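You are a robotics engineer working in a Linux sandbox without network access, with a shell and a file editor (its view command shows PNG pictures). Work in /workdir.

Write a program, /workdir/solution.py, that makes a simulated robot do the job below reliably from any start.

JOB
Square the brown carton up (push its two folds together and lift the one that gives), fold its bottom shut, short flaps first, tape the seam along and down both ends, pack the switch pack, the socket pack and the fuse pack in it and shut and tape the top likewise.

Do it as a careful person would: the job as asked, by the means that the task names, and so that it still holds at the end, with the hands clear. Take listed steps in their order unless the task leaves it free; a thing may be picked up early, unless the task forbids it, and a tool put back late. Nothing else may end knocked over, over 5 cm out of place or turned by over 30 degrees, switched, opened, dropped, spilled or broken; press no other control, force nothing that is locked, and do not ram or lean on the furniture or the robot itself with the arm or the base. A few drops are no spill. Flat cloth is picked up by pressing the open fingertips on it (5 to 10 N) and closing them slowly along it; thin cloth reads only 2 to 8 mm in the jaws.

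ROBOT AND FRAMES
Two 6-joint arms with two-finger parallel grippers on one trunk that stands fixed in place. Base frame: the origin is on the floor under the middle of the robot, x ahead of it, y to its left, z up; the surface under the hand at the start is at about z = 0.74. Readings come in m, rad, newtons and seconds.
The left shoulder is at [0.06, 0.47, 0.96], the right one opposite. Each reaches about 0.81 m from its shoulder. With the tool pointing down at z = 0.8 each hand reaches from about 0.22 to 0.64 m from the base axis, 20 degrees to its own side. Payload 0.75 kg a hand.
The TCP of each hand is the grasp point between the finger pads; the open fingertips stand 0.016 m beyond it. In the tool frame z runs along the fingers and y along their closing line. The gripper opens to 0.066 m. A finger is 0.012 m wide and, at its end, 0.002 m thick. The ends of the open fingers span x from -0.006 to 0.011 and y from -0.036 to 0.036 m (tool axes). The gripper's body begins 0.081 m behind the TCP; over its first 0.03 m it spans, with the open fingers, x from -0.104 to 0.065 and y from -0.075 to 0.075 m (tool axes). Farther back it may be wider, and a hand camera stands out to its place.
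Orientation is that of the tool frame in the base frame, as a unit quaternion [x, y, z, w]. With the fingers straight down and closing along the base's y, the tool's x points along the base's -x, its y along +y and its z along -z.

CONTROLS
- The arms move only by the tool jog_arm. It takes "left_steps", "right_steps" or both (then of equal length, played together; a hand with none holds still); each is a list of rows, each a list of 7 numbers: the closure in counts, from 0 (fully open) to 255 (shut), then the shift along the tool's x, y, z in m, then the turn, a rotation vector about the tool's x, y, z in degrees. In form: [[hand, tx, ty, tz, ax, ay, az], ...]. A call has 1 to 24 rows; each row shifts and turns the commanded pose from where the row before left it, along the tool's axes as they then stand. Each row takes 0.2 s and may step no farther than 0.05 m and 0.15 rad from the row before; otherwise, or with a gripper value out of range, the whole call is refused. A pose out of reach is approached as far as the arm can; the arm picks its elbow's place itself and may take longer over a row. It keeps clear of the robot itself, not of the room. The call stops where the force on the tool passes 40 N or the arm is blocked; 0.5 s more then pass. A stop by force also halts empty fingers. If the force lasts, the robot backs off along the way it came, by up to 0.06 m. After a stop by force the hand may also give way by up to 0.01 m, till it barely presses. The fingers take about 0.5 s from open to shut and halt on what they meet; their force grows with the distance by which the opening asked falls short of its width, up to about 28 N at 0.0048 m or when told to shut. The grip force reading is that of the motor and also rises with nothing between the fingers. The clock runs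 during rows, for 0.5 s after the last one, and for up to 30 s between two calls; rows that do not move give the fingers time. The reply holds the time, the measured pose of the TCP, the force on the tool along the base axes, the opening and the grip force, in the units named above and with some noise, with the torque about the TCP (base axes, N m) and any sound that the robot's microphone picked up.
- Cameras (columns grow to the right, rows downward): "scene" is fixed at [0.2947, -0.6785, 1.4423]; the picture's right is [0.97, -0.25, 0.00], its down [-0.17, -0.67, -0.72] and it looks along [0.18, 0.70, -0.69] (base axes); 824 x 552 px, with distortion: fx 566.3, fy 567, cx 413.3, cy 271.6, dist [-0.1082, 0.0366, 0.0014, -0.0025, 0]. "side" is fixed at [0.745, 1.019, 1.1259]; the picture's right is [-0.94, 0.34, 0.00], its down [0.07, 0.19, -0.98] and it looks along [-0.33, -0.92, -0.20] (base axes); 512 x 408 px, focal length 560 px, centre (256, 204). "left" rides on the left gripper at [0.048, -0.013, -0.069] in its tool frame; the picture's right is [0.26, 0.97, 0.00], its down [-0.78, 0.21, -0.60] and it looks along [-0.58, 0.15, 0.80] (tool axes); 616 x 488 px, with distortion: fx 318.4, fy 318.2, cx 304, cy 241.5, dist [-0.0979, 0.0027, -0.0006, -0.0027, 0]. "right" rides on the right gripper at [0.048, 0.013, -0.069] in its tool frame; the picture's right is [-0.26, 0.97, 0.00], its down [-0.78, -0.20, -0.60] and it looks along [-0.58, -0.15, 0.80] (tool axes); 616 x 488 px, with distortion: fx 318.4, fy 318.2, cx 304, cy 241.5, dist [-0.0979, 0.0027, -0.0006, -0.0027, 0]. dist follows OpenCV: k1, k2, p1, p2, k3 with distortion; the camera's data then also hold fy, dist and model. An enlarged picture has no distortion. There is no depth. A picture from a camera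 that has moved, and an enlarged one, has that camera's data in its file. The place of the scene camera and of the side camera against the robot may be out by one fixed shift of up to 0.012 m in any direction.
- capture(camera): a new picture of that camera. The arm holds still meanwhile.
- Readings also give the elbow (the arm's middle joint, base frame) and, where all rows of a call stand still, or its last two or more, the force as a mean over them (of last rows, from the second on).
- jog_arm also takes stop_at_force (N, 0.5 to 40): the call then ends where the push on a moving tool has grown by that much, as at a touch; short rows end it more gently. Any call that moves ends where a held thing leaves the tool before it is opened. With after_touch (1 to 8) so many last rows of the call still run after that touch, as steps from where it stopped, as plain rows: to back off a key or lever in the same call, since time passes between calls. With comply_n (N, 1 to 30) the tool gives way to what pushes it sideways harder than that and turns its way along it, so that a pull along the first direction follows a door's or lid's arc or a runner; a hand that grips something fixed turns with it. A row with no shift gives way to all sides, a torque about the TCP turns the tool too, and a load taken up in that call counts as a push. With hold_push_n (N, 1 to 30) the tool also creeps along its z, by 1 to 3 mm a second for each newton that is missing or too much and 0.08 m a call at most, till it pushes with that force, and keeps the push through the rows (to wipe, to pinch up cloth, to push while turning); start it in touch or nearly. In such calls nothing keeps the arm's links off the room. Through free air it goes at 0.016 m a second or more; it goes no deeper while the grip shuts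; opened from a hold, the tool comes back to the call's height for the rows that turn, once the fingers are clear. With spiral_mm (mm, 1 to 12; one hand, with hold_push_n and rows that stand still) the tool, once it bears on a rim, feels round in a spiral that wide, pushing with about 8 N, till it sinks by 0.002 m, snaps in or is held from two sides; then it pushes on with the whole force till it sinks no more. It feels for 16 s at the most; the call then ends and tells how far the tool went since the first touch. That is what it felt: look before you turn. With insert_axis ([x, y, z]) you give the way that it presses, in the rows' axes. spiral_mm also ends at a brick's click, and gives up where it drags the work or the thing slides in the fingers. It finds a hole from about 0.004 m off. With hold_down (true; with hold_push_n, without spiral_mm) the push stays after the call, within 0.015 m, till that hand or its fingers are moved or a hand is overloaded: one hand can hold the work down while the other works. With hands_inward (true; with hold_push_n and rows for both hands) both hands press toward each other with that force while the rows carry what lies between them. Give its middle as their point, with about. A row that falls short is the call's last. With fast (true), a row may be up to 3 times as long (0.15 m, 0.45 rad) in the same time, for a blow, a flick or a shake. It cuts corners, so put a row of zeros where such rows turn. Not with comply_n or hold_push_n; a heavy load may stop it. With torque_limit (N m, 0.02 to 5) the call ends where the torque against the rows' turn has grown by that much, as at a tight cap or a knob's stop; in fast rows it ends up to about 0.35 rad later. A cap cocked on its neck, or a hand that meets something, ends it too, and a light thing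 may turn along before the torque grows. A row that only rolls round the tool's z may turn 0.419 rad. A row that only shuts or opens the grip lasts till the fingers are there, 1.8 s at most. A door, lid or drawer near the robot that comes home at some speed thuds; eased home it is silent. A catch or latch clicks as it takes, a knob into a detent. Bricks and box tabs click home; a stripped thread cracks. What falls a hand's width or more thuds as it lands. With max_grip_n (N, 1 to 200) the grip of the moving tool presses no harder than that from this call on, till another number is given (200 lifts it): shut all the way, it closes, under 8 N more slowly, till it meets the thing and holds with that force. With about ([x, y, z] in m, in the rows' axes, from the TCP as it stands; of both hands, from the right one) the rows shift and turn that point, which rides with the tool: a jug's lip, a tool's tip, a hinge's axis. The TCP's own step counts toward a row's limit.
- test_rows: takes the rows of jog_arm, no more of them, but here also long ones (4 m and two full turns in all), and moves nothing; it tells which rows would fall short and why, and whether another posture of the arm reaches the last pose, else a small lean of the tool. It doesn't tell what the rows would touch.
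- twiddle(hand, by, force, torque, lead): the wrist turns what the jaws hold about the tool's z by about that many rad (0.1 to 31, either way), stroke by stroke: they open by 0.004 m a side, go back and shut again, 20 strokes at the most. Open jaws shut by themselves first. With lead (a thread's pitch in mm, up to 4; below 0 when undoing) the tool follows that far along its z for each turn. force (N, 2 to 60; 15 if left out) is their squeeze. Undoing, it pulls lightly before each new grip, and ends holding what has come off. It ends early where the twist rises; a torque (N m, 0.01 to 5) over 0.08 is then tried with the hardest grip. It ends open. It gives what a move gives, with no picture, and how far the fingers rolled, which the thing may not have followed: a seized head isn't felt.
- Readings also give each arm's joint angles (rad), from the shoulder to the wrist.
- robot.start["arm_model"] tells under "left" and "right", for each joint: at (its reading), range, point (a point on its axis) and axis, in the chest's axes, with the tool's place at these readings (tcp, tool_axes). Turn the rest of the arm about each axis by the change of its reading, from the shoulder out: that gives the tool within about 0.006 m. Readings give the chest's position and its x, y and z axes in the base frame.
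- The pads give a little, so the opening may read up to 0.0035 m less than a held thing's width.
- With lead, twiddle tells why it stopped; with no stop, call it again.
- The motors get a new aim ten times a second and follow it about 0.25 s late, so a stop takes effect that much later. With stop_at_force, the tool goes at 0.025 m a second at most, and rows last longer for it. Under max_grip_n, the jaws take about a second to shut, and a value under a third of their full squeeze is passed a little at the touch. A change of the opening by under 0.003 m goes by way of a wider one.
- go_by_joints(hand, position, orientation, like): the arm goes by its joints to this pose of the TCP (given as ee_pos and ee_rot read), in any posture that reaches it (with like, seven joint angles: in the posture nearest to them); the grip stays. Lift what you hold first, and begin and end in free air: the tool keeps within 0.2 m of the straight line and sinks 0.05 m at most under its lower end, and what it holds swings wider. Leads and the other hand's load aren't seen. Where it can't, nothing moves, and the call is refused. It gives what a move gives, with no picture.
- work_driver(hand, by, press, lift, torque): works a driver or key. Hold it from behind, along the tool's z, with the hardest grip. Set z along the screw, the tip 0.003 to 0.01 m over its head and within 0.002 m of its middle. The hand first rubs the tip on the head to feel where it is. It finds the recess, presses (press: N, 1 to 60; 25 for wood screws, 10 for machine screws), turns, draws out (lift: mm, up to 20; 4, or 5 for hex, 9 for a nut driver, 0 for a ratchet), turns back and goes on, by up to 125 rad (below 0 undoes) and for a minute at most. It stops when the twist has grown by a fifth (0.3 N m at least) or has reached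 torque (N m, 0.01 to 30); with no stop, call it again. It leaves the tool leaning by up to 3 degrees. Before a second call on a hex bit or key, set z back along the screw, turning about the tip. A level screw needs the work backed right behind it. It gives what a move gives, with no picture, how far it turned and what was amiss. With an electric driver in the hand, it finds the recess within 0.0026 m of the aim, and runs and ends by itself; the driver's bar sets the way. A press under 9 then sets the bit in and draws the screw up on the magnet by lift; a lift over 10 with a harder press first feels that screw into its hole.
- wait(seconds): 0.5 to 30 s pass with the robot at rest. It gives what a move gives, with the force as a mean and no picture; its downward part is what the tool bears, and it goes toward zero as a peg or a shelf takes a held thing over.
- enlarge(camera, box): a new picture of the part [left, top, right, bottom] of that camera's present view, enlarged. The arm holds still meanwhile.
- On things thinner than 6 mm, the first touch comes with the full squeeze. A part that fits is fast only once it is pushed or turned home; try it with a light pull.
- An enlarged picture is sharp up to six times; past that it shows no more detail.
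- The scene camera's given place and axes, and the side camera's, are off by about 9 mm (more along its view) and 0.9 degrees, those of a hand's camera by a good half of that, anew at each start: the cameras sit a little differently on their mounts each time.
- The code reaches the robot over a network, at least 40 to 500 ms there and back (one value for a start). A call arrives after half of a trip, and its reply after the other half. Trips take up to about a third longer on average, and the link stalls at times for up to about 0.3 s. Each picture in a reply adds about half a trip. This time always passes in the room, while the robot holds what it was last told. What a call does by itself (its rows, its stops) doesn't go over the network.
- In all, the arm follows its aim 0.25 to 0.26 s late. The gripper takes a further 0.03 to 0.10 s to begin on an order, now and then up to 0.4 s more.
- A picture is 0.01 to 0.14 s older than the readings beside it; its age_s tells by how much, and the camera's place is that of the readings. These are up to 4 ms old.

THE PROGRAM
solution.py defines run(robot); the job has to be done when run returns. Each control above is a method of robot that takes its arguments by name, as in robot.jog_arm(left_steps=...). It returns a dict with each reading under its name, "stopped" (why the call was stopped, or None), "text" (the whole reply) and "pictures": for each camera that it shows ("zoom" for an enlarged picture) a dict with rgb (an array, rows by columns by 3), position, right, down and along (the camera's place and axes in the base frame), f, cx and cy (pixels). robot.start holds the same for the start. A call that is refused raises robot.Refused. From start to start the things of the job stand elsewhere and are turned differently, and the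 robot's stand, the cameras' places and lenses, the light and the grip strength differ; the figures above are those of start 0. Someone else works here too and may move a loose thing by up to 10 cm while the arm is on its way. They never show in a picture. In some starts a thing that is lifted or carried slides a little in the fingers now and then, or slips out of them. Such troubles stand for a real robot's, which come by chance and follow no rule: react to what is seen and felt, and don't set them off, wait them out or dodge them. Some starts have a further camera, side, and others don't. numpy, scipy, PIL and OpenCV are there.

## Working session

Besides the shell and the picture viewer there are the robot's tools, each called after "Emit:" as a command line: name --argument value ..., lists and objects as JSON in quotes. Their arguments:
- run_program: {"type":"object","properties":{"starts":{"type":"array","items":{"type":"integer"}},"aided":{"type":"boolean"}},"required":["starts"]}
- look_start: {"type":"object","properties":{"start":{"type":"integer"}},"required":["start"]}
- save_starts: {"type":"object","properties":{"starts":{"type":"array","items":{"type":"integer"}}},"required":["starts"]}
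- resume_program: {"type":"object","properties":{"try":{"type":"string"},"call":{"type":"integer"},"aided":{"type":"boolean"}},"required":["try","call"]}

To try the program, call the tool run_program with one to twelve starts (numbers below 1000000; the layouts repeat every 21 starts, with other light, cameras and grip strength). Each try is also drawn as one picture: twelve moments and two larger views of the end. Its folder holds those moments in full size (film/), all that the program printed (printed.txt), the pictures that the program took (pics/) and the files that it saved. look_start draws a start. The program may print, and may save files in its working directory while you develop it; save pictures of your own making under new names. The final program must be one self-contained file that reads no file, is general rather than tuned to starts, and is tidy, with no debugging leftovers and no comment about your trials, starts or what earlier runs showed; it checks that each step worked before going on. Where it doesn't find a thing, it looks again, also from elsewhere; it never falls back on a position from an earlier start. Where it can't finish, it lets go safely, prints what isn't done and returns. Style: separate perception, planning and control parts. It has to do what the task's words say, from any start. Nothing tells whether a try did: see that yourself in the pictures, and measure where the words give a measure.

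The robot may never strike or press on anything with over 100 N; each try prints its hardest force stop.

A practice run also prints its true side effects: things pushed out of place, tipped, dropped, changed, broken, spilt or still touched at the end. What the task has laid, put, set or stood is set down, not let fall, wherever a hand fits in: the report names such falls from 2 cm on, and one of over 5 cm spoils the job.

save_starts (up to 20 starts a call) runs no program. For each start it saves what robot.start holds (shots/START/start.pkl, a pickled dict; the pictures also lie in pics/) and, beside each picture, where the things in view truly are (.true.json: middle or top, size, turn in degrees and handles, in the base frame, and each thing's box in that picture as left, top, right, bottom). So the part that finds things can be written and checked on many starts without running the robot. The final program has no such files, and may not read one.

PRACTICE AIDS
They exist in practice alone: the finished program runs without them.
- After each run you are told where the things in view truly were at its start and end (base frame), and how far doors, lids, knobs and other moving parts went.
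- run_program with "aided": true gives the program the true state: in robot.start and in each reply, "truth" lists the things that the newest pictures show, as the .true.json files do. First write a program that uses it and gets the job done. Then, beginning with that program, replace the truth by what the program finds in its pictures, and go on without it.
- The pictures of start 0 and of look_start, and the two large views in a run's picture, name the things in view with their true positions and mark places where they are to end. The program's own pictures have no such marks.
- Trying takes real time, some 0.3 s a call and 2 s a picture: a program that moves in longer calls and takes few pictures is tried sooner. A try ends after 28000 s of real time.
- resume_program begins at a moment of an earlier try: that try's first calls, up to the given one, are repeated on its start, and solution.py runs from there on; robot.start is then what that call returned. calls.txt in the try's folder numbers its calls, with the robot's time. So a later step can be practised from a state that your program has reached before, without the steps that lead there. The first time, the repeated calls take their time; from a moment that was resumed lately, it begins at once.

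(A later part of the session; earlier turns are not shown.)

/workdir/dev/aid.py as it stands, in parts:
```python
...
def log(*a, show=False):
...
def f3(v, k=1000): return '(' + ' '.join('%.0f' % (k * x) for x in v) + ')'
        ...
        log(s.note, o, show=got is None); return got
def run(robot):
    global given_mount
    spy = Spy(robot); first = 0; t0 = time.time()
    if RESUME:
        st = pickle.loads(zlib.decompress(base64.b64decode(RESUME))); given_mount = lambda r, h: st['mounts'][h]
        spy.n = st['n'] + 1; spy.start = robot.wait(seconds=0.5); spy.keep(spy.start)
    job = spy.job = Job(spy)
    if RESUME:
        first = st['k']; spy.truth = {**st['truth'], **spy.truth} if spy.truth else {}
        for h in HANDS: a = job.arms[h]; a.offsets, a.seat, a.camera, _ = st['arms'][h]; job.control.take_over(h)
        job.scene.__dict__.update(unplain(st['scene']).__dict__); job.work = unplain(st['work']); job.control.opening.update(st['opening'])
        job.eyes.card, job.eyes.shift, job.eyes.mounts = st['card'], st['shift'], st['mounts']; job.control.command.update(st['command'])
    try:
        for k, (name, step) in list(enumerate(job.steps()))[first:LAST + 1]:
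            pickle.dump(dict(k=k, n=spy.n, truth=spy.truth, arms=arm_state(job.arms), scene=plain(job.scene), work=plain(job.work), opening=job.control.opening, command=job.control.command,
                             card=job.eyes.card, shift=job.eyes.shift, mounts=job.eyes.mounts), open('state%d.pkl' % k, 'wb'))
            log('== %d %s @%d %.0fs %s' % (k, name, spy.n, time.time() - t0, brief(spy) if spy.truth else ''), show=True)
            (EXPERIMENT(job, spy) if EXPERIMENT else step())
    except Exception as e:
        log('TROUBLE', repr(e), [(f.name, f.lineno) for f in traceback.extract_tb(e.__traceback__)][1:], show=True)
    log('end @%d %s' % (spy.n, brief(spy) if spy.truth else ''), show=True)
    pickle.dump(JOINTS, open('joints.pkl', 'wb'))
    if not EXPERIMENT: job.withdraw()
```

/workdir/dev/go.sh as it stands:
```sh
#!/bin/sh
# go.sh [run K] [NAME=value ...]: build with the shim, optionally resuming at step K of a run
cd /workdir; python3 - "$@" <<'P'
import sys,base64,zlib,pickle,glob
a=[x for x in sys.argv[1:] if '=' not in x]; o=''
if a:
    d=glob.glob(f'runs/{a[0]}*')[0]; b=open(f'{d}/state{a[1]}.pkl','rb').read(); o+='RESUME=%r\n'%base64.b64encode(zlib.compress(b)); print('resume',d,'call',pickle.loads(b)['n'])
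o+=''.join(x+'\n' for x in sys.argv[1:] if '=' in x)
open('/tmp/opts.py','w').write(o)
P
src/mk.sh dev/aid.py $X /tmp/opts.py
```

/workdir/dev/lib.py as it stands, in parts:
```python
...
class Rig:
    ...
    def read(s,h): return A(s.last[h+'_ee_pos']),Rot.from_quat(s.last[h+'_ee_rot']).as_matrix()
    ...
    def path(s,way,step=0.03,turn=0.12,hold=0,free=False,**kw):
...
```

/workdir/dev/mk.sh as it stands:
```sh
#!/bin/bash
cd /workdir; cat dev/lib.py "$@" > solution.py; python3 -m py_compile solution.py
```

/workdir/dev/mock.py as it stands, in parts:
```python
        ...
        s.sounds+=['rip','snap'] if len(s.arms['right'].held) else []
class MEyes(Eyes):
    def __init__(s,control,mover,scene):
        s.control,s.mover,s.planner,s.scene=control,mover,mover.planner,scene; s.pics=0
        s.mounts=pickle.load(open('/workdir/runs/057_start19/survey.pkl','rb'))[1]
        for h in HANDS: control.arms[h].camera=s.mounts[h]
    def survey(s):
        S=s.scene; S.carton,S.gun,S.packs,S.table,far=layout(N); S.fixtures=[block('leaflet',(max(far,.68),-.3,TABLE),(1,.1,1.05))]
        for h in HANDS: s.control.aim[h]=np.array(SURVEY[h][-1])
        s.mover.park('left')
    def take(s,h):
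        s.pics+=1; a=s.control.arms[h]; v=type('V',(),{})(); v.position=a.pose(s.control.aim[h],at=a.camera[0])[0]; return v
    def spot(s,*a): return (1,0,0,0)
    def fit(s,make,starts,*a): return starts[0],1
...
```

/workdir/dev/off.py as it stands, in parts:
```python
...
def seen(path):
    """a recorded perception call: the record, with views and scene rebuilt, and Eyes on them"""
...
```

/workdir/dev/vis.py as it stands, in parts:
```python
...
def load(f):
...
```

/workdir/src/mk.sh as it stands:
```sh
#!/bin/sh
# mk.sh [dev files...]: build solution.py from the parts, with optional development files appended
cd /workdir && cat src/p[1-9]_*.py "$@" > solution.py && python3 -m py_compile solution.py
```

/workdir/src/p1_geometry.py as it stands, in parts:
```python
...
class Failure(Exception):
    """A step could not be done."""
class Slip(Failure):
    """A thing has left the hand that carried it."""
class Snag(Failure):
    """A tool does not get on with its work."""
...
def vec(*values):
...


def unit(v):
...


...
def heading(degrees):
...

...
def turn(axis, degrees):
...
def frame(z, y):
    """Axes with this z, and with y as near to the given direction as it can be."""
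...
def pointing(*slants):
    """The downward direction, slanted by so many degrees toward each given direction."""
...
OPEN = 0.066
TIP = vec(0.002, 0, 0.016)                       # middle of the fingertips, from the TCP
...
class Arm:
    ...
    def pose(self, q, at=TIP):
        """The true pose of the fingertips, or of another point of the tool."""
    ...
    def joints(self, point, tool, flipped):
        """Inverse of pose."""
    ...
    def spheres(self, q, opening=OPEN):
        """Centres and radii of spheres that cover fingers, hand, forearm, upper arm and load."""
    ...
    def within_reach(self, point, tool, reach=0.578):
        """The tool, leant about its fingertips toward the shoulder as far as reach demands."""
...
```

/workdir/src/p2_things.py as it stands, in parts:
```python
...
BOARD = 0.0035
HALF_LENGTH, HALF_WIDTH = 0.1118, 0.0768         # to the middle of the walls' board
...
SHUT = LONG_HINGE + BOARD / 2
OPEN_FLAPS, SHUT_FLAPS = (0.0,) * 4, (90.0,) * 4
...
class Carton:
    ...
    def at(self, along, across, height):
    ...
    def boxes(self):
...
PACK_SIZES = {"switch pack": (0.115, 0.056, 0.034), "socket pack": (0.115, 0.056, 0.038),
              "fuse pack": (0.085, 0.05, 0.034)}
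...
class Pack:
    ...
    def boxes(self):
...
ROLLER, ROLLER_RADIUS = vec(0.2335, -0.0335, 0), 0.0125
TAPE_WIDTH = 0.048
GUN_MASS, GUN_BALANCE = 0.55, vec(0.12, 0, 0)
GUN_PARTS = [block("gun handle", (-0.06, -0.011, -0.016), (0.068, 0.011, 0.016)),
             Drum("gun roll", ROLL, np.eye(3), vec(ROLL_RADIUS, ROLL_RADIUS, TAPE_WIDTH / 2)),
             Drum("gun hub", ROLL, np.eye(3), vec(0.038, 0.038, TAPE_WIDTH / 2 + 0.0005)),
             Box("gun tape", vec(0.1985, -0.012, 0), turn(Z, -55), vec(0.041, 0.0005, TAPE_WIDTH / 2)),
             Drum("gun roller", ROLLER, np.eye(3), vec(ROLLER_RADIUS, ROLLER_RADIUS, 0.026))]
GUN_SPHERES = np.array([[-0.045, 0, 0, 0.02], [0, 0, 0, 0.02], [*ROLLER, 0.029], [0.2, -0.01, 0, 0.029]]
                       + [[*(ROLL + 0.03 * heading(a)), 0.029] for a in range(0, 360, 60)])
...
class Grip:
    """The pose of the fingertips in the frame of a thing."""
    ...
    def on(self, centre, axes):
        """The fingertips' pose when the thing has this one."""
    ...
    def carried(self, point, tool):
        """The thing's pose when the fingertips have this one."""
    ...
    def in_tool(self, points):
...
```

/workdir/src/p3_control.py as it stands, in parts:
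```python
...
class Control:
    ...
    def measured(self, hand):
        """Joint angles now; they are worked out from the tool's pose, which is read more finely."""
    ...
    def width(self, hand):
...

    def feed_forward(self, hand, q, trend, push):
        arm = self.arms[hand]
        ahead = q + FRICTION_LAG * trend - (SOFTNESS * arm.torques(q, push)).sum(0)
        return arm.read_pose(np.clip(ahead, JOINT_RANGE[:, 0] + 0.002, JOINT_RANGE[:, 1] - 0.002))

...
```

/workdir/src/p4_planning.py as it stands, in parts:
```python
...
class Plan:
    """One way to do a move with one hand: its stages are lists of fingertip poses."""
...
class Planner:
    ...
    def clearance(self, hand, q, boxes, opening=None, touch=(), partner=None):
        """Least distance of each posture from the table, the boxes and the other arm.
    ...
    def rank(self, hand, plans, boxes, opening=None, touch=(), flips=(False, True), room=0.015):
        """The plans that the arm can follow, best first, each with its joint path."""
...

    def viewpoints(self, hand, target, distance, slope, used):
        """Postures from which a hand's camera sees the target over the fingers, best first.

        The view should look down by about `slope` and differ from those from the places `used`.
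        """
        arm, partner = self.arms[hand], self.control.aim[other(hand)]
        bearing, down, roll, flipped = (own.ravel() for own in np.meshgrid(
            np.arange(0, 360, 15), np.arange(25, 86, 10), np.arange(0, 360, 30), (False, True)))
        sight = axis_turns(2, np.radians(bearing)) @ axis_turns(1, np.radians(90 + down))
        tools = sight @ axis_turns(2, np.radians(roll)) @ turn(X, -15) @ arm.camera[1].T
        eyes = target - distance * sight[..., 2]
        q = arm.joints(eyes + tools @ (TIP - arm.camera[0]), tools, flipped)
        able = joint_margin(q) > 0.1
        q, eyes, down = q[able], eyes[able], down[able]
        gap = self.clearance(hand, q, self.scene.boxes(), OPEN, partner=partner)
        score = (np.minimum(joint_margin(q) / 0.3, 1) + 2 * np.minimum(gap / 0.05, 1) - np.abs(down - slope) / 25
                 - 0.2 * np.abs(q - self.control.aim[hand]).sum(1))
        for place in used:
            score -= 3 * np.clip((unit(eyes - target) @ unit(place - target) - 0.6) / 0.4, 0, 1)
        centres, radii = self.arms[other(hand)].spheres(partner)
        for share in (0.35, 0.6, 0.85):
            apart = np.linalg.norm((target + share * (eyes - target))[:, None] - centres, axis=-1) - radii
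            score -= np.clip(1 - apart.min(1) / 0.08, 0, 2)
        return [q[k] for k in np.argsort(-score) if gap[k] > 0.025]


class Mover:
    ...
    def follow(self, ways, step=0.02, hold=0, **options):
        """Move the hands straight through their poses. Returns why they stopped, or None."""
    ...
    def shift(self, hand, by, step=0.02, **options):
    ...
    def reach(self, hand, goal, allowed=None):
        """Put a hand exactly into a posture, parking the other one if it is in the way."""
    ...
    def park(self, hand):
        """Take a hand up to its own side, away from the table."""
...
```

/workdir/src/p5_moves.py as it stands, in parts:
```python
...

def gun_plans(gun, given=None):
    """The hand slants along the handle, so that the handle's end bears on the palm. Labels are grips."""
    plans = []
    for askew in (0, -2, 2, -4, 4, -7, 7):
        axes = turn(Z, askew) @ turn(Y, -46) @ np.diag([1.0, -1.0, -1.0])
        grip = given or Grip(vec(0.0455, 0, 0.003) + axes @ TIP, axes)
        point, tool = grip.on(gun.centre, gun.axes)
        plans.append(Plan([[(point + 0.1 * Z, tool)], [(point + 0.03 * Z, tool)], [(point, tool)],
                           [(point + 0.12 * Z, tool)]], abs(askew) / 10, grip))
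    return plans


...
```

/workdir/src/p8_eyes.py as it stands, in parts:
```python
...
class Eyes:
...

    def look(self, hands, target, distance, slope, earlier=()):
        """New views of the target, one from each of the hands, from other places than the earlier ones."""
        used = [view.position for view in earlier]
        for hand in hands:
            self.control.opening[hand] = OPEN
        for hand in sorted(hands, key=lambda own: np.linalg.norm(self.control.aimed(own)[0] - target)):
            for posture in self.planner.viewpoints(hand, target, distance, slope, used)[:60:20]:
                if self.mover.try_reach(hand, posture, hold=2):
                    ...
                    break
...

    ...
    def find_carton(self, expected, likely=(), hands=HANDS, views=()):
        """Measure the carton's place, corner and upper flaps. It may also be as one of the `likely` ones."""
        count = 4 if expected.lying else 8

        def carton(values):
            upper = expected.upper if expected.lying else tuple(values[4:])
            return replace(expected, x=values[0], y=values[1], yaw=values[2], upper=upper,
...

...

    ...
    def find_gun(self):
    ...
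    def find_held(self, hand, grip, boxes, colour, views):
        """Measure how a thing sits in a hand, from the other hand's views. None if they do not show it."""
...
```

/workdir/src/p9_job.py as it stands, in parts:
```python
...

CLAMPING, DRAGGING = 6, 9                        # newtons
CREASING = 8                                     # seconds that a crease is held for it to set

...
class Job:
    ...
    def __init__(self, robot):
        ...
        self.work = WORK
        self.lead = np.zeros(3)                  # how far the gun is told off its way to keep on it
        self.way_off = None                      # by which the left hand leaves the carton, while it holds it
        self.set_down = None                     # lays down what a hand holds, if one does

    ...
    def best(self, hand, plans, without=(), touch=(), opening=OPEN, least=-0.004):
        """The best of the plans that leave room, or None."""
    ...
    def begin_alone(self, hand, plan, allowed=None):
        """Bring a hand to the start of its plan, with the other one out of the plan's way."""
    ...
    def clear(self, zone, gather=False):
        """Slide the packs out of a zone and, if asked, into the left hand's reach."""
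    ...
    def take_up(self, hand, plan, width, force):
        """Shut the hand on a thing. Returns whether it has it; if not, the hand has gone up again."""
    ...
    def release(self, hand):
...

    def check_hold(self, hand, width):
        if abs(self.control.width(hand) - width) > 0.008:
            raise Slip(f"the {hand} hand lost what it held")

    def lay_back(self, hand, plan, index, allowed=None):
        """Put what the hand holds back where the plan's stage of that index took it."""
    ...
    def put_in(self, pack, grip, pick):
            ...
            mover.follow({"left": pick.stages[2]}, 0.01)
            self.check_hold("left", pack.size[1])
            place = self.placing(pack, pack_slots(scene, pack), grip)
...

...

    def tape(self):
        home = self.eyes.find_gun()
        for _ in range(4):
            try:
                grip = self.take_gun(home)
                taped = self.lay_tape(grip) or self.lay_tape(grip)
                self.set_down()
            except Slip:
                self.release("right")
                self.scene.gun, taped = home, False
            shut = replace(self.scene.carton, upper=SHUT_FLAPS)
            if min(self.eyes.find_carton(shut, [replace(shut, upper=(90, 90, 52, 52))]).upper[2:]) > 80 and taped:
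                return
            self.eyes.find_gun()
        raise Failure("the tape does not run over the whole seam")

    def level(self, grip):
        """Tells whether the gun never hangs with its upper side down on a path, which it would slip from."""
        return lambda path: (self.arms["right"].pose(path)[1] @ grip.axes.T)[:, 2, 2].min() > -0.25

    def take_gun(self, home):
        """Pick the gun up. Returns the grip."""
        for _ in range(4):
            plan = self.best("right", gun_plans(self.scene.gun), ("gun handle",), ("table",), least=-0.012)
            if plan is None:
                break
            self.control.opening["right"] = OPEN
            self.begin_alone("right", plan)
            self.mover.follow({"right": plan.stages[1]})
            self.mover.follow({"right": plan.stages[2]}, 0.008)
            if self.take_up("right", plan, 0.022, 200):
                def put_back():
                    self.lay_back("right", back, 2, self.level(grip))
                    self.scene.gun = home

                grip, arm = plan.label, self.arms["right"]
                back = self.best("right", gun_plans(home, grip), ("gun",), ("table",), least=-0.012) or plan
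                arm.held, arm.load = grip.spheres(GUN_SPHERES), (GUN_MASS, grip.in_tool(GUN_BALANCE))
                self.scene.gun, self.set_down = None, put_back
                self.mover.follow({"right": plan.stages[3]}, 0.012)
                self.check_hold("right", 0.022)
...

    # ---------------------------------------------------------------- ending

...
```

View /workdir/v/a.png

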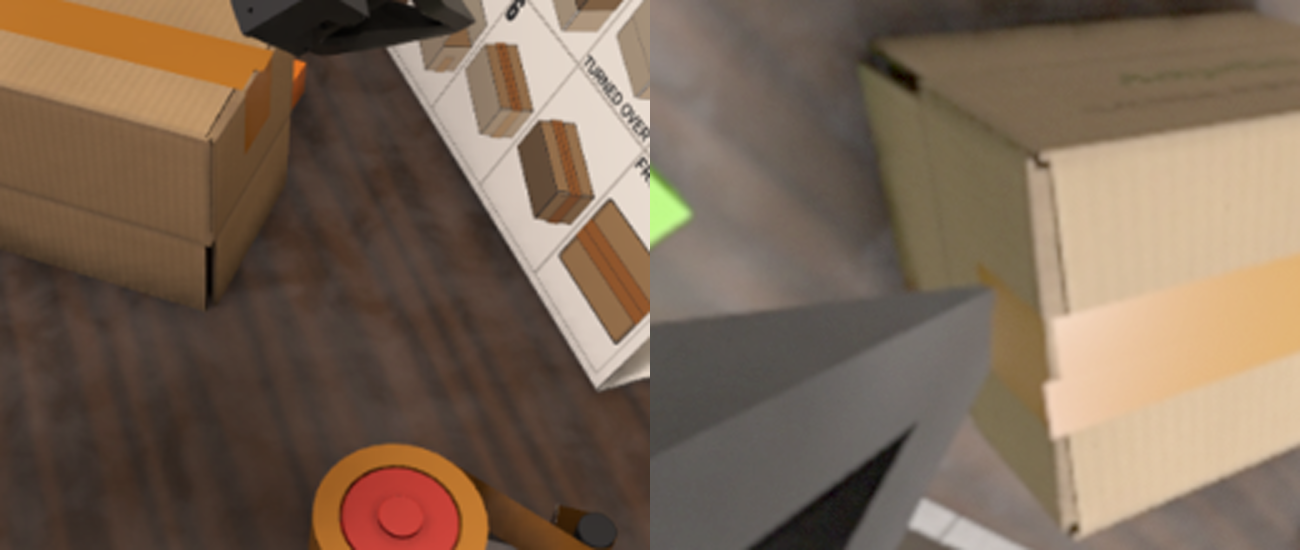

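```bash
cd /workdir && sed -n 150,307p src/p1_geometry.py; cat dev/dbg.py
```

```text
    def grown(self, margin):
        return replace(self, half=self.half + margin)


class Drum(Box):
    """The cylinder about z that fills a box."""

    def corners(self):
        return self.centre + (self.edges(self.half[0] / 3)[0] * self.half) @ self.axes.T

    def edges(self, spacing):
        angles = np.linspace(0, 360, int(2 * math.pi * self.half[0] / spacing), endpoint=False)
        rim = np.column_stack([cos(angles), sin(angles), 0 * angles])
        return np.vstack([rim - Z, rim + Z]), np.tile(np.cross(Z, rim), (2, 1))

    def core(self):
        return self.half * vec(0.78, 0.78, 1) - 0.0004

    def distance(self, points):
        local = (points - self.centre) @ self.axes
        over = np.stack([np.hypot(local[..., 0], local[..., 1]), np.abs(local[..., 2])], -1) - self.half[1:]
        return np.linalg.norm(np.maximum(over, 0), axis=-1) + np.minimum(over.max(-1), 0)


def block(name, low, high):
    low, high = vec(*low), vec(*high)
    return Box(name, (low + high) / 2, np.eye(3), np.abs(high - low) / 2)


# ======================================================================================
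# Model of the robot
# ======================================================================================

HANDS = ("left", "right")
OPEN = 0.066
TIP = vec(0.002, 0, 0.016)                       # middle of the fingertips, from the TCP
TIP_WIDTH, TIP_THICKNESS = 0.012, 0.002
UPPER_ARM, FOREARM, HAND = math.hypot(0.3, 0.06), 0.3, 0.2
ELBOW_BEND = math.atan2(0.06, 0.3)
JOINT_RANGE = np.array([[-3.054, 3.054], [-1.815, 1.2217], [0.035, 3.107],
                        [-3.054, 3.054], [-1.8326, 2.199], [-3.054, 3.054]])
PLATFORM = block("platform", (-0.4, -0.75, 0.6), (0.172, 0.75, 0.832))

# Spheres (x, y, z, radius) in the tool's frame; a finger's y counts from its pad.
FINGER_SPHERES = np.array([[0.002, 0.002, 0.010, 0.007], [0.002, 0.003, -0.003, 0.009],
                           [0.000, 0.005, -0.020, 0.013], [0.000, 0.006, -0.040, 0.018],
                           [0.000, 0.006, -0.064, 0.024]])
BODY_SPHERES = np.array([[0, -0.066, -0.089, 0.012], [0, 0.066, -0.089, 0.012],
                         [0, -0.052, -0.098, 0.022], [0, 0.052, -0.098, 0.022],
                         [0, -0.018, -0.102, 0.027], [0, 0.018, -0.102, 0.027],
                         [0, 0, -0.135, 0.038], [0, 0, -0.17, 0.036], [0, 0, -0.205, 0.04],
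                         [-0.048, 0, -0.135, 0.02], [-0.084, 0, -0.129, 0.03],
                         [0.053, 0.014, -0.082, 0.016], [0.036, 0.01, -0.105, 0.014]])
FINGERS = 2 * len(FINGER_SPHERES)                # the first spheres of an arm are its fingers


def other(hand):
    return HANDS[1 - HANDS.index(hand)]


class Arm:
    """Kinematics of one arm. Joint angles are as read; offsets and seat make poses true."""

    def __init__(self, hand):
        self.hand = hand
        self.mirror = -1 if hand == "left" else 1
        self.shoulder = vec(0.06, -0.47 * self.mirror, 0.96)
        self.offsets = np.zeros(6)
        self.seat = (np.zeros(3), np.eye(3))     # shift and turn of the whole arm on the trunk
        self.camera = None                       # (position, axes) in the tool's frame
        self.load = (0.0, np.zeros(3))           # mass held, and its centre in the tool's frame
        self.held = np.zeros((0, 4))             # spheres of what is held, in the tool's frame

    def chain(self, q):
        """Elbow, wrist and the frames after joints 1, 3, 4 and 6."""
        base = axis_turns(2, self.mirror * q[..., 0])
        elbow = self.shoulder + UPPER_ARM * (base @ axis_turns(1, q[..., 1] + ELBOW_BEND))[..., 2]
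        fore = base @ axis_turns(1, q[..., 1] + q[..., 2])
        rolled = fore @ axis_turns(2, self.mirror * q[..., 3])
        tool = rolled @ axis_turns(1, q[..., 4]) @ axis_turns(2, self.mirror * q[..., 5])
        return elbow, elbow + FOREARM * fore[..., 2], base, fore, rolled, tool

    def read_pose(self, q):
        """The TCP's pose as the robot reckons it."""
        _, wrist, *_, tool = self.chain(q)
        return wrist + HAND * tool[..., 2], tool

    def seated(self, points):
        return self.shoulder + self.seat[0] + (points - self.shoulder) @ self.seat[1].T

    def pose(self, q, at=TIP):
        """The true pose of the fingertips, or of another point of the tool."""
        point, tool = self.read_pose(q + self.offsets)
        return self.seated(point + tool @ at), self.seat[1] @ tool

    def read_joints(self, point, tool, flipped):
        """Inverse of read_pose; NaN where the pose is out of reach."""
        reach = point - HAND * tool[..., 2] - self.shoulder
        azimuth = np.arctan2(reach[..., 1], reach[..., 0])
        cosine = ((reach ** 2).sum(-1) - UPPER_ARM ** 2 - FOREARM ** 2) / (2 * UPPER_ARM * FOREARM)
        bend = np.arccos(np.where(np.abs(cosine) < 1, cosine, np.nan))
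        lift = (np.arctan2(np.hypot(reach[..., 0], reach[..., 1]), reach[..., 2])
                - np.arctan2(FOREARM * np.sin(bend), UPPER_ARM + FOREARM * cosine))
        rest = np.swapaxes(axis_turns(2, azimuth) @ axis_turns(1, lift + bend), -1, -2) @ tool
        sign = np.where(flipped, -1, 1)
        return np.stack([self.mirror * azimuth, lift - ELBOW_BEND, bend + ELBOW_BEND,
                         self.mirror * np.arctan2(sign * rest[..., 1, 2], sign * rest[..., 0, 2]),
                         sign * np.arccos(np.clip(rest[..., 2, 2], -1, 1)),
                         self.mirror * np.arctan2(sign * rest[..., 2, 1], -sign * rest[..., 2, 0])], -1)

    def joints(self, point, tool, flipped):
        """Inverse of pose."""
        point, tool = self.shoulder + (point - self.shoulder - self.seat[0]) @ self.seat[1], self.seat[1].T @ tool
        return wrap(self.read_joints(point - tool @ TIP, tool, flipped) - self.offsets, 2 * math.pi)

    def torques(self, q, push):
        """Torques on each joint: that of gravity, and that which a push of the fingertips brings."""
        elbow, wrist, base, fore, rolled, tool = self.chain(q)
        axes = [self.mirror * Z, base[:, 1], base[:, 1], self.mirror * fore[:, 2], rolled[:, 1],
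                self.mirror * tool[:, 2]]
        pivots = [self.shoulder, self.shoulder, elbow, wrist, wrist, wrist]
        masses = [(1, 0.8, self.shoulder + 0.68 * (elbow - self.shoulder)),
                  (2, 0.32, elbow + 0.35 * (wrist - elbow)), (3, 0.41, elbow + 0.85 * (wrist - elbow)),
                  (4, 0.12, wrist + 0.04 * tool[:, 2]), (5, 0.6, wrist + tool @ vec(-0.01, 0, 0.1)),
                  (5, self.load[0], wrist + tool @ (HAND * Z + self.load[1]))]
        moments = [sum(mass * (centre - pivot) for link, mass, centre in masses if link >= j)
                   for j, pivot in enumerate(pivots)]
        levers = wrist + tool @ (HAND * Z + TIP) - np.array(pivots)
        return (np.array([9.81 * np.cross(Z, np.array(moments)), np.cross(push, levers)]) * np.array(axes)).sum(-1)

    def spheres(self, q, opening=OPEN):
        """Centres and radii of spheres that cover fingers, hand, forearm, upper arm and load."""
        elbow, wrist, *_, tool = self.chain(q + self.offsets)
        finger = FINGER_SPHERES + vec(0, opening / 2, 0, 0)
        local = np.vstack([finger, finger * vec(1, -1, 1, 1), BODY_SPHERES * vec(1, self.mirror, 1, 1), self.held])
        hand = (wrist + HAND * tool[..., 2])[..., None, :] + local[:, :3] @ np.swapaxes(tool, -1, -2)
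        share = np.linspace(0, 0.84, 6)[:, None]
        fore = elbow[..., None, :] + (wrist - elbow)[..., None, :] * share
        upper = elbow[..., None, :] + (self.shoulder - elbow)[..., None, :] * share[1:5]
        radii = np.r_[local[:, 3], 0.06, 0.04, 0.035, 0.05, 0.05, 0.035, [0.04] * 4]
        return self.seated(np.concatenate([hand, fore, upper], -2)), radii

    def within_reach(self, point, tool, reach=0.578):
        """The tool, leant about its fingertips toward the shoulder as far as reach demands."""
        home = self.shoulder + self.seat[0] - point
        for _ in range(90):
            if np.linalg.norm(home + (HAND + TIP[2]) * tool[:, 2]) <= reach:
                break
            tool = turn(unit(np.cross(-tool[:, 2], home)), 0.6) @ tool
        return tool


def joint_margin(q):
    """How far each posture is from joint limits and from the wrist's and elbow's dead points."""
    margin = np.minimum(q - JOINT_RANGE[:, 0], JOINT_RANGE[:, 1] - q).min(-1)
    margin = np.minimum(margin, np.minimum(np.abs(q[..., 4]) - 0.1, q[..., 2] - 0.5))
    return np.nan_to_num(margin, nan=-1.0)
__name__='x'
exec(open('/workdir/dev/mock.py').read())
Control,Eyes=MControl,MEyes
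def upto(n,k):
    global N; N=n; job=Job(FakeRobot)
    for name,f in job.steps()[:k]: f()
    return job
def why(job,h,plans,without=(),touch=(),opening=OPEN,n=6):
    arm=job.arms[h]; out=[]; boxes=job.scene.boxes(without)
    for i,p in enumerate(plans):
        P,T=interpolate([x for s in p.stages for x in s])
        for fl in (False,True):
            q=arm.joints(P,T,fl); m=joint_margin(q); k=m.argmin(); jump=np.nanmax(np.abs(np.diff(q,axis=0)),initial=0)
            g=[(job.planner.clearance(h,q,[b] if b else [],opening,touch).min(),b.name if b else 'table') for b in [None]+boxes]; g=min(g,key=lambda x:x[0])
            kk=job.planner.clearance(h,q,boxes,opening,touch).argmin()
            out.append((min(m.min(),.6-jump),i,fl,k,len(q),q[k],g,kk))
    out.sort(key=lambda o:-o[0])
    for o in out[:n]: print(h,'m %.2f'%o[0],o[1:5],o[5],'gap %.3f'%o[6][0],o[6][1],o[7])
```

```bash
cd /workdir && cat > dev/h3.py <<'E'
exec(open('/workdir/dev/off.py').read())
run='065_start16'; J=pickle.load(open(f'/workdir/runs/{run}/joints.pkl','rb'))
d=seen(f'/workdir/runs/{run}/see221_held.pkl'); A=d['eyes'].control.arms; cur={}
for h,q,cmd,F,M,k in J:
    cur[h]=q
    if k in (225,230,234,237,238,245,246,248,252,253,254,255,256,257):
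        L,rl=A['left'].spheres(cur['left'],0); R,rr=A['right'].spheres(cur['right'],.022)
        D=np.linalg.norm(L[:,None]-R,axis=-1)-rl[:,None]-rr; i,j=np.unravel_index(D.argmin(),D.shape)
        print(k,'%.3f'%D.min(),i,len(rl),j,len(rr),L[i],R[j])
E
OMP_NUM_THREADS=1 python3 dev/h3.py
```

```text
225 0.200 0 33 25 43 [ 0.325 -0.041  0.928] [ 0.514 -0.18   0.945]
230 0.156 0 33 25 43 [ 0.325 -0.041  0.928] [ 0.479 -0.154  0.907]
234 0.127 20 33 11 43 [ 0.283 -0.008  1.083] [ 0.353 -0.142  1.158]
237 0.062 20 33 11 43 [ 0.283 -0.008  1.083] [ 0.273 -0.086  1.15 ]
238 0.077 20 33 20 43 [0.243 0.024 1.196] [ 0.312 -0.078  1.257]
245 0.037 13 33 28 43 [0.365 0.034 1.051] [ 0.294 -0.018  1.051]
246 0.002 20 33 28 43 [ 0.353 -0.024  1.065] [ 0.294 -0.018  1.051]
248 0.035 20 33 28 43 [ 0.353 -0.024  1.065] [0.266 0.001 1.039]
252 0.049 13 33 28 43 [0.366 0.031 0.979] [ 0.271 -0.     0.98 ]
253 0.024 20 33 29 43 [ 0.353 -0.024  1.065] [ 0.295 -0.014  1.007]
254 0.035 20 33 29 43 [ 0.353 -0.024  1.065] [ 0.275 -0.     1.02 ]
255 -0.003 20 33 28 43 [ 0.353 -0.024  1.065] [ 0.304 -0.021  1.093]
256 0.004 20 33 28 43 [ 0.353 -0.024  1.065] [ 0.308 -0.022  1.109]
257 -0.002 20 33 28 43 [0.359 0.002 1.114] [ 0.308 -0.022  1.109]
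```

```bash
cd /workdir && python3 - <<'E'
import re
def sub(f,a,b,cnt=1):
    s=open(f).read(); assert a in s,(f,a); open(f,'w').write(s.replace(a,b) if cnt==0 else s.replace(a,b,cnt))
f='src/p5_moves.py'; s=open(f).read()
s=s[:s.index('def gun_plans')]+'''def gun_plans(gun):
    """The hand slants along the handle, so that the handle's end bears on the palm.

    It may come a little askew; the jaws then draw the gun into line.
    """
    plans = []
    for askew in (0, -2, 2, -4, 4, -7, 7):
        point, tool = GUN_GRIP.on(gun.centre, gun.axes)
        plans.append(Plan([[(point + height * Z, turn(Z, askew) @ tool)] for height in (0.1, 0.03, 0, 0.12)],
                          abs(askew) / 10))
    return plans


# The roller's way: along the seam, over the shut flaps, and the gun's pitch. It is told into the
# card by as much as makes the soft arm press.
TAPING = {"ready": [(0.16, 0.03, 85)],
          "beside": [(0.147, -0.045, 85)] * 2,
          "up": [(0.106, -0.045, 85), (0.094, -0.045, 85), (0.094, -0.027, 85), (0.094, -0.009, 85)],
          "over": [(0.098, 0.002, 85), (0.103, 0.009, 85)],
          "on": [(0.1, 0.001, 83), (0.085, 0.001, 77)],
          "held": [(0.07, 0, 72), (0.05, 0, 70), (0.03, 0, 70)],
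          "along": [(0, 0, 65), (-0.03, -0.001, 60), (-0.06, -0.002, 52), (-0.09, -0.002, 45), (-0.107, -0.002, 42)],
          "round": [(-0.118, 0, 40), (-0.138, -0.008, 37)],
          "down": [(-0.112, -0.009, 36), (-0.103, -0.009, 36), (-0.103, -0.027, 35), (-0.103, -0.047, 35)],
          "cut": [(-0.128, -0.05, 60), (-0.16, -0.04, 62), (-0.165, 0.07, 66)]}


def taping_pose(carton, grip, along, height, pitch):
    axes = carton.axes @ turn(Y, pitch) @ turn(X, 90)
    return grip.on(carton.at(along, 0, SHUT + height) - axes @ ROLLER, axes)


def taping_plan(carton, grip, stages=tuple(TAPING)):
    return Plan([[taping_pose(carton, grip, *step) for step in TAPING[name]] for name in stages])


def holding_plans(arm, carton, astride):
    """The left hand holds the carton down: astride the seam at its end, or beside the tape in its middle.

    Stages: above, pressing, away.
    """
    u, w, _ = carton.axes.T
    if astride:
        options = [(carton.at(-0.075, 0, SHUT), frame(pointing((u, 48)), w) @ turn(Z, roll)) for roll in (0, 180)]
    else:
        options = [(carton.at(along, 0.055, SHUT), frame(pointing((u, lean), (-w, 60 - lean)), u) @ turn(Z, roll))
                   for along in (0.02, 0.04) for lean in (35, 22) for roll in range(0, 360, 45)]
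    plans = []
    for point, tool in options:
        tool = arm.within_reach(point - 0.02 * Z, tool)
        plans.append(Plan([[(point + 0.075 * Z, tool)], [(point - 0.003 * Z, tool)],
                           [(point + 0.02 * Z, tool), (point + 0.06 * Z - 0.07 * tool[:, 2], tool)]]))
    return plans
'''
s=s.replace('''def gun_plans(gun):
    """The hand slants along the handle, so that the handle's end bears on the palm.

    It may come a little askew; the jaws then draw the gun into line.
    """''','''# The hand slants along the gun's handle, so that the handle's end bears on the palm.
GUN_SLANT = turn(Y, -46) @ np.diag([1.0, -1.0, -1.0])
GUN_GRIP = Grip(vec(0.0455, 0, 0.003) + GUN_SLANT @ TIP, GUN_SLANT)


def gun_plans(gun):
    """The hand may come a little askew; the jaws then draw the gun into line."""''')
open(f,'w').write(s)

f='src/p9_job.py'; s=open(f).read()
a=s.index('    def tape(self):'); b=s.index('    # ---------------------------------------------------------------- ending')
s=s[:a]+'''    def tape(self):
        home = self.eyes.find_gun()
        for _ in range(3):
            try:
                self.take_gun(home)
                taped = self.lay_tape() or self.lay_tape()
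                self.set_down()
            except Slip:
                self.release("right")
                self.scene.gun, taped = home, False
            self.eyes.find_carton(self.scene.carton)
            if taped:
                return
            self.eyes.find_gun()
        raise Failure("the tape does not run over the whole seam")

    def gun_level(self, path):
        """Whether the gun never hangs with its upper side down on the path, which it would slip from."""
        return (self.arms["right"].pose(path)[1] @ GUN_SLANT.T)[:, 2, 2].min() > -0.25

    def take_gun(self, home):
        for _ in range(4):
            plan = self.best("right", gun_plans(self.scene.gun), ("gun handle",), ("table",), least=-0.012)
            if plan is None:
                break
            self.control.opening["right"] = OPEN
            self.begin_alone("right", plan)
            self.mover.follow({"right": plan.stages[1]})
            self.mover.follow({"right": plan.stages[2]}, 0.008)
            if self.take_up("right", plan, HANDLE_WIDTH, 200):
                def put_back():
                    self.lay_back("right", back, 2, self.gun_level)
                    self.scene.gun = home

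                arm = self.arms["right"]
                back = self.best("right", gun_plans(home), ("gun",), ("table",), least=-0.012) or plan
                arm.held, arm.load = GUN_GRIP.spheres(GUN_SPHERES), (GUN_MASS, GUN_GRIP.in_tool(GUN_BALANCE))
                self.scene.gun, self.set_down = None, put_back
                self.mover.follow({"right": plan.stages[3]}, 0.012)
                self.control.check_hold("right", HANDLE_WIDTH)
                return
            self.eyes.find_gun()
        raise Failure("the tape gun cannot be picked up")

    def hold_carton(self, astride, gun_plan):
        """The left hand presses on the shut flaps, clear of the gun's way."""
        control, planner = self.control, self.planner
        control.opening["left"] = OPEN if astride else 0
        sweep = planner.along({"right": [pose for poses in gun_plan.stages for pose in poses]}, 0.02)["right"]

        def merit(plan):
            apart = min(planner.clearance("left", plan.path, [], touch=("table",), partner=q).min() for q in sweep)
            return plan.score + 3 * min(apart / 0.03, 1)

        plans = planner.rank("left", holding_plans(self.arms["left"], self.scene.carton, astride),
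                             self.scene.boxes(("carton upper",)), touch=("carton", *PACK_SIZES))
        if not plans:
            raise Failure("the left hand cannot hold the carton")
        plan = max(plans, key=merit)
        self.mover.reach("left", plan.path[0])
        self.mover.follow({"left": plan.stages[1]}, 0.012)
        self.mover.follow({"left": plan.stages[1]}, hold=3, push={"left": -HOLDING * Z})
        self.way_off = plan.stages[2]

    def let_go_of_carton(self):
        if self.way_off:
            self.mover.follow({"left": self.way_off}, 0.01)
            self.mover.park("left")
        self.way_off = None

    def lay_tape(self):
        """Bring the gun to the seam, see how it sits and run a strip. Returns whether all of the strip took."""
        scene, eyes, views = self.scene, self.eyes, []
        plan = self.best("right", [taping_plan(scene.carton, GUN_GRIP)], ("carton", *PACK_SIZES), ("table",),
                         HANDLE_WIDTH, -0.02)
        if plan is None:
            raise Failure("the gun cannot reach the seam")
        self.begin_alone("right", plan, self.gun_level)
        self.control.check_hold("right", HANDLE_WIDTH)
        for slope, bearing in ((25, 178), (45, 210)):
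            views += eyes.look(["left"], scene.carton.at(0.12, 0, SHUT + 0.07), 0.36, slope,
                               side=heading(scene.carton.yaw + bearing))
        grip = eyes.find_held("right", GUN_GRIP, GUN_PARTS, "gun", views) or GUN_GRIP
        roller = Roller(self.mover, eyes.find_carton(scene.carton, hands=["left"], views=views), grip)
        self.hold_carton(True, taping_plan(scene.carton, grip, ("up", "held")))
        try:
            return self.run_strip(roller)
        except Snag:
            roller.lift_off()
            return False
        finally:
            self.let_go_of_carton()

    def run_strip(self, roller):
        """Up one end, along the seam and down the other end. The tape rips off its roll wherever it takes."""
        roller.roll(TAPING["beside"], step=0.015)
        first = roller.roll(TAPING["up"], X)
        if first < 2:
            raise Snag("the tape does not take")
        top = roller.roll(TAPING["over"]) + roller.climb(TAPING["over"][-1])
        top += roller.roll(TAPING["on"]) + roller.roll(TAPING["held"], Z)
        if top < 3:
            raise Snag("the tape does not take")
        self.scene.carton = replace(self.scene.carton, upper=SHUT_FLAPS)
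        self.let_go_of_carton()
        top += roller.roll(TAPING["along"], Z)
        self.hold_carton(False, taping_plan(roller.carton, roller.grip, ("round", "down", "cut")))
        top += roller.roll(TAPING["round"])
        if roller.place()[2] > 0:
            raise Snag("the roller does not get round the corner")
        last = roller.roll(TAPING["down"], -X, 0.003)
        heard = len(self.control.sounds)
        roller.roll(TAPING["cut"], step=0.006)
        return last >= 2 and first + top + last >= STRIP_RIPS and "snap" in self.control.sounds[heard:]

'''+s[b:]
s=s.replace('''    def check_hold(self, hand, width):
        if abs(self.control.width(hand) - width) > 0.008:
            raise Slip(f"the {hand} hand lost what it held")

''','').replace('self.check_hold(','control.check_hold(')
s=s.replace('''        self.lead = np.zeros(3)                  # how far the gun is told off its way to keep on it
''','')
s=s.replace('''CLAMPING, DRAGGING = 6, 9                        # newtons
''','''CLAMPING, DRAGGING, HOLDING = 6, 9, 12           # newtons
STRIP_RIPS = 17                                  # a whole strip is heard to rip off the roll this often
''')
open(f,'w').write(s)
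sub('src/p3_control.py','''    def feed_forward(''','''    def check_hold(self, hand, width):
        if abs(self.width(hand) - width) > 0.008:
            raise Slip(f"the {hand} hand lost what it held")

    def feed_forward(''')
sub('src/p2_things.py','TAPE_WIDTH = 0.048','TAPE_WIDTH, HANDLE_WIDTH = 0.048, 0.022')
open('src/p5_moves.py','a').write('''

# ======================================================================================
# Control: the tape gun's roller
# ======================================================================================

class Roller:
    """Guides the held gun's roller over a carton. Places count along the seam, across it and over it."""

    def __init__(self, mover, carton, grip):
        self.mover, self.control, self.carton = mover, mover.control, carton
        self.grip = self.seen = grip
        self.aside = 0.0                         # how far the gun is told off the seam to keep on it

    def place(self):
        centre, axes = self.grip.carried(*self.control.pose("right"))
        return (centre + axes @ ROLLER - self.carton.at(0, 0, SHUT)) @ self.carton.axes

    def correct(self, error):
        """The roller is truly less far along by that much than its place says."""
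        axes = self.grip.carried(*self.control.pose("right"))[1]
        self.grip = Grip(self.grip.point + axes.T @ self.carton.axes @ error, self.grip.axes)
        if np.linalg.norm(self.grip.point - self.seen.point) > 0.03:
            raise Snag("the carton is not felt where it was seen")

    def roll(self, way, face=None, step=0.004):
        """Roll along the way, feeling the face with that normal if there is one. Returns the rips heard."""
        heard = len(self.control.sounds)
        for along, height, pitch in way:
            point, tool = taping_pose(self.carton, self.grip, along, height, pitch)
            stopped = self.mover.follow({"right": [(point + self.aside * self.carton.axes[:, 1], tool)]}, step)
            self.control.check_hold("right", HANDLE_WIDTH)
            place = self.place()
            if stopped or abs(place[0] - along) > 0.042:
                raise Snag("the gun is held up")
            self.aside = np.clip(self.aside - 0.6 * place[1], -0.015, 0.015)
            if face is not None:
                self.correct((place @ face - abs(face[0]) * (HALF_LENGTH + BOARD / 2) - ROLLER_RADIUS) * face)
        return self.control.sounds[heard:].count("rip")

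    def climb(self, goal):
        """Raise the roller till it gets over the first corner. Returns the rips heard."""
        rips = 0
        while self.place()[0] > HALF_LENGTH + 0.003:
            self.correct(0.003 * Z)
            rips += self.roll([goal])
        return rips

    def lift_off(self):
        along, _, height = self.place()
        self.control.aim["right"] = self.control.measured("right")
        self.mover.shift("right", 0.12 * along * self.carton.axes[:, 0] + 0.01 * Z, 0.004)
        self.mover.shift("right", (0.1 - height) * Z, 0.01)
''')
sub('src/p4_planning.py','def viewpoints(self, hand, target, distance, slope, used):','def viewpoints(self, hand, target, distance, slope, used, side):')
sub('src/p4_planning.py','The view should look down by about `slope` and differ from those from the places `used`.','The view should look down by about `slope`, differ from those from the places `used`\n        and come from the level direction `side`, if there is one.')
sub('src/p4_planning.py','''        for place in used:
''','''        if side is not None:
            score -= 4 * np.linalg.norm(unit((eyes - target)[:, :2]) - side[:2], axis=1)
        for place in used:
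''')
sub('src/p8_eyes.py','def look(self, hands, target, distance, slope, earlier=()):','def look(self, hands, target, distance, slope, earlier=(), side=None):')
sub('src/p8_eyes.py','viewpoints(hand, target, distance, slope, used)','viewpoints(hand, target, distance, slope, used, side)')
sub('src/p8_eyes.py','count = 4 if expected.lying else 8','count = 4 if expected.lying or expected.upper == SHUT_FLAPS else 8')
sub('src/p8_eyes.py','upper = expected.upper if expected.lying else tuple(values[4:])','upper = expected.upper if count == 4 else tuple(np.minimum(values[4:], (110, 110, 89, 89)))')
E
grep -n "self.lead\|check_hold" src/*.py | head -20; sed -n 1,60p src/p1_geometry.py
```

```text
src/p3_control.py:64:    def check_hold(self, hand, width):
src/p5_moves.py:402:            self.control.check_hold("right", HANDLE_WIDTH)
src/p9_job.py:348:            control.check_hold("left", pack.size[1])
src/p9_job.py:351:            control.check_hold("left", pack.size[1])
src/p9_job.py:406:                self.control.check_hold("right", HANDLE_WIDTH)
src/p9_job.py:445:        self.control.check_hold("right", HANDLE_WIDTH)
"""Square up a flat carton, fold and tape its bottom, pack three packs, fold and tape its top.

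Parts: geometry, models of the robot and the things, control, planning, perception, the job.
Lengths are in metres; angles in degrees, except joint angles, which are in radians.
"""
import itertools
import math
from dataclasses import dataclass, field, replace

import cv2
import numpy as np
from scipy import ndimage
from scipy.optimize import least_squares
from scipy.spatial.transform import Rotation


class Failure(Exception):
    """A step could not be done."""


class Slip(Failure):
    """A thing has left the hand that carried it."""


class Snag(Failure):
    """A tool does not get on with its work."""


# ======================================================================================
# Geometry
# ======================================================================================

X, Y, Z = np.eye(3)


def vec(*values):
    return np.array(values, float)


def unit(v):
    v = np.asarray(v, float)
    return v / np.linalg.norm(v, axis=-1, keepdims=True)


def cos(degrees):
    return np.cos(np.radians(degrees))


def sin(degrees):
    return np.sin(np.radians(degrees))


def wrap(degrees, period=360):
    return (degrees + period / 2) % period - period / 2


def heading(degrees):
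    return vec(cos(degrees), sin(degrees), 0)
```

```bash
cd /workdir && python3 - <<'E'
s=open('dev/aid.py').read()
s=s.replace('def run(robot):','''RealRoller = Roller
class Roller(RealRoller):
    def roll(s, way, *a, **k):
        n = 0
        for w in way:
            n += super().roll([w], *a, **k); log('     roller', w, f3(s.place()), 'corr', f3(s.grip.point - s.seen.point), 'aside %.0f' % (1000 * s.aside))
        log('     rips', n); RIPS.append(n)
        if way is TAPING['cut']: log('  strip', RIPS, f3(s.grip.point - s.seen.point), show=True)
        if way is TAPING['beside']: RIPS.clear()
        return n
    def lift_off(s): log('  SNAG', sys.exc_info()[1], RIPS, f3(s.place()), f3(s.grip.point - s.seen.point), show=True); super().lift_off()
RIPS = []
def run(robot):''')
open('dev/aid.py','w').write(s)
s=open('dev/mock.py').read()
s=s.replace("class MEyes(Eyes):","Roller.correct=lambda s,e:None\nclass MEyes(Eyes):")
open('dev/mock.py','w').write(s)
E
OMP_NUM_THREADS=1 python3 dev/mock.py 19 | tail -4; dev/go.sh 064_start16 4
```

```text
    l room -0.003 margin 0.20 cost 0.42 r room 0.054 margin 0.19 cost 0.43 carry
    l room -0.003 margin 0.20 cost 0.42 r room 0.027 margin 0.25 cost 0.49 carry
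    l room -0.003 margin 0.14 put_in
ok 13s calls 332 pics 45 robot 818s
resume runs/064_start16 call 201
```

Emit:
resume_program --try "064_start16" --call 201 --aided true

```text
start 16: the program ran to its end; ended at 1164 s after 254 calls; force stops 0; side effects: none; picture: runs/066_start16/film.png
truly, at the start (base frame, m): brown carton middle [0.307, -0.133, 0.742], turned -85.0 degrees; switch pack middle [0.241, 0.068, 0.757], turned 128.0 degrees; brown carton inside top [0.262, -0.137, 0.818], turned -85.0 degrees; socket pack middle [0.392, 0.076, 0.759], turned -18.0 degrees; fuse pack middle [0.602, -0.17, 0.757], turned 92.0 degrees; brown carton back top flap middle [0.408, -0.275, 0.751], turned to 0.0 degrees (shut 90.0, open 0.0); brown carton right top flap middle [0.408, -0.31, 0.744], turned to -0.0 degrees (shut 90.0, open 0.0); brown carton left top flap middle [0.388, -0.091, 0.748], turned to 0.0 degrees (shut 90.0, open 0.0); brown carton left wall middle [0.303, -0.098, 0.748], turned to 2.0 degrees (shut 90.0, open 0.0); brown carton back wall middle [0.32, -0.283, 0.751], turned to 178.0 degrees (shut 90.0, open 0.0); brown carton right wall middle [0.323, -0.318, 0.744], turned to 2.0 degrees (shut 90.0, open 0.0); red tape gun middle [0.443, -0.465, 0.769], turned 16.0 degrees; brown carton front top flap middle [0.395, -0.125, 0.742], turned to 0.0 degrees (shut 90.0, open 0.0); brown carton left bottom flap middle [0.219, -0.106, 0.748], turned to 0.0 degrees (shut 90.0, open 0.0); brown carton back bottom flap middle [0.231, -0.291, 0.751], turned to 0.0 degrees (shut 90.0, open 0.0); brown carton right bottom flap middle [0.238, -0.325, 0.744], turned to -0.0 degrees (shut 90.0, open 0.0)
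truly, at the end (base frame, m): brown carton middle [0.391, -0.154, 0.792], turned -80.0 degrees; switch pack middle [0.324, -0.22, 0.764], turned 100.0 degrees; brown carton inside top [0.315, -0.167, 0.748], turned -80.0 degrees; socket pack middle [0.321, -0.222, 0.8], turned -80.0 degrees; fuse pack middle [0.305, -0.115, 0.764], turned 101.0 degrees; brown carton front top flap middle [0.387, -0.155, 0.881], turned to 5.9 degrees (shut 90.0, open 0.0); brown carton right top flap middle [0.328, -0.247, 0.857], turned to 61.9 degrees (shut 90.0, open 0.0); brown carton back top flap middle [0.224, -0.189, 0.877], turned to -26.0 degrees (shut 90.0, open 0.0); brown carton right wall middle [0.334, -0.28, 0.792], turned to 87.8 degrees (shut 90.0, open 0.0); brown carton left top flap middle [0.304, -0.097, 0.843], turned to 84.7 degrees (shut 90.0, open 0.0)
truly, parts that move: brown carton back top flap turns from 90 (shut) to 0 (open) degrees: 0 at the start, -48.7 to 0.9 on the way, -26 at the end; brown carton right top flap turns from 90 (shut) to 0 (open) degrees: -0 at the start, -104.8 to 104.2 on the way, 61.9 at the end; brown carton left top flap turns from 90 (shut) to 0 (open) degrees: 0 at the start, -103.3 to 99.1 on the way, 84.7 at the end; brown carton left wall turns from 90 (shut) to 0 (open) degrees: 2 at the start, 2 to 87.9 on the way, 87.8 at the end; brown carton back wall turns from 90 (shut) to 0 (open) degrees: 178 at the start, 92.1 to 178 on the way, 92.2 at the end; brown carton right wall turns from 90 (shut) to 0 (open) degrees: 2 at the start, 2 to 87.9 on the way, 87.8 at the end; brown carton front top flap turns from 90 (shut) to 0 (open) degrees: 0 at the start, -62.8 to 34.6 on the way, 5.9 at the end; brown carton left bottom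 flap turns from 90 (shut) to 0 (open) degrees: 0 at the start, 0 to 90.2 on the way, 89.7 at the end
== 4 tape the bottom @202 0s (388 -79 866) y-36 h-90 u0 c88 (90 90 52 52)
221 see carton n2 q[0.9] 0s err (1 -1) -0.3 c-0 (-13 -0 0 1) BAD
  strip [3, 1, 1, 3, 7, 0, 2, 0] (10 5 0)
== 5 stand the carton on its bottom @270 111s (386 -78 866) y-36 h-90 u0 c88 (90 90 90 90)
== 6 open the top flaps wide @284 133s (378 -91 792) y-43 h90 u-0 c92 (-0 0 1 1)
== 7 pack the switch pack @320 173s (353 -108 792) y-44 h90 u-0 c92 (-60 -61 -26 -34)
332 see carton n2 q[0.59] 1s err (0 0) 0.2 c-1 (-1 -4 1 -14) BAD
== 8 pack the socket pack @339 203s (354 -106 792) y-45 h90 u-0 c92 (-60 -61 -26 -34)
341 see lying n1 q[0.78] 1s err (7 -2) -0.1 BAD
352 see carton n2 q[0.72] 1s err (0 1) 0.1 c0 (1 -47 37 26) BAD
== 9 pack the fuse pack @359 229s (355 -106 792) y-45 h90 u-0 c92 (-60 -61 -26 -34)
== 10 fold the top shut @379 254s (355 -106 792) y-45 h90 u-0 c92 (-60 -61 -26 -34)
397 see carton n2 q[0.76] 1s err (-1 1) 0.2 c0 (1 29 -1 2) BAD
425 see carton n2 q[0.82] 1s err (3 1) -0.8 c2 (1 -15 -4 2) BAD
439 see carton n2 q[0.67] 1s err (3 0) 1.3 c-0 (2 48 -12 4) BAD
453 see carton n2 q[0.54] 1s err (7 0) 1.6 c-0 (25 29 -7 7) BAD
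TROUBLE Failure('the top flaps do not stay folded') [('fold_top', 2140)]
end @453 (315 -170 792) y-80 h90 u-0 c92 (85 62 -26 6)
```

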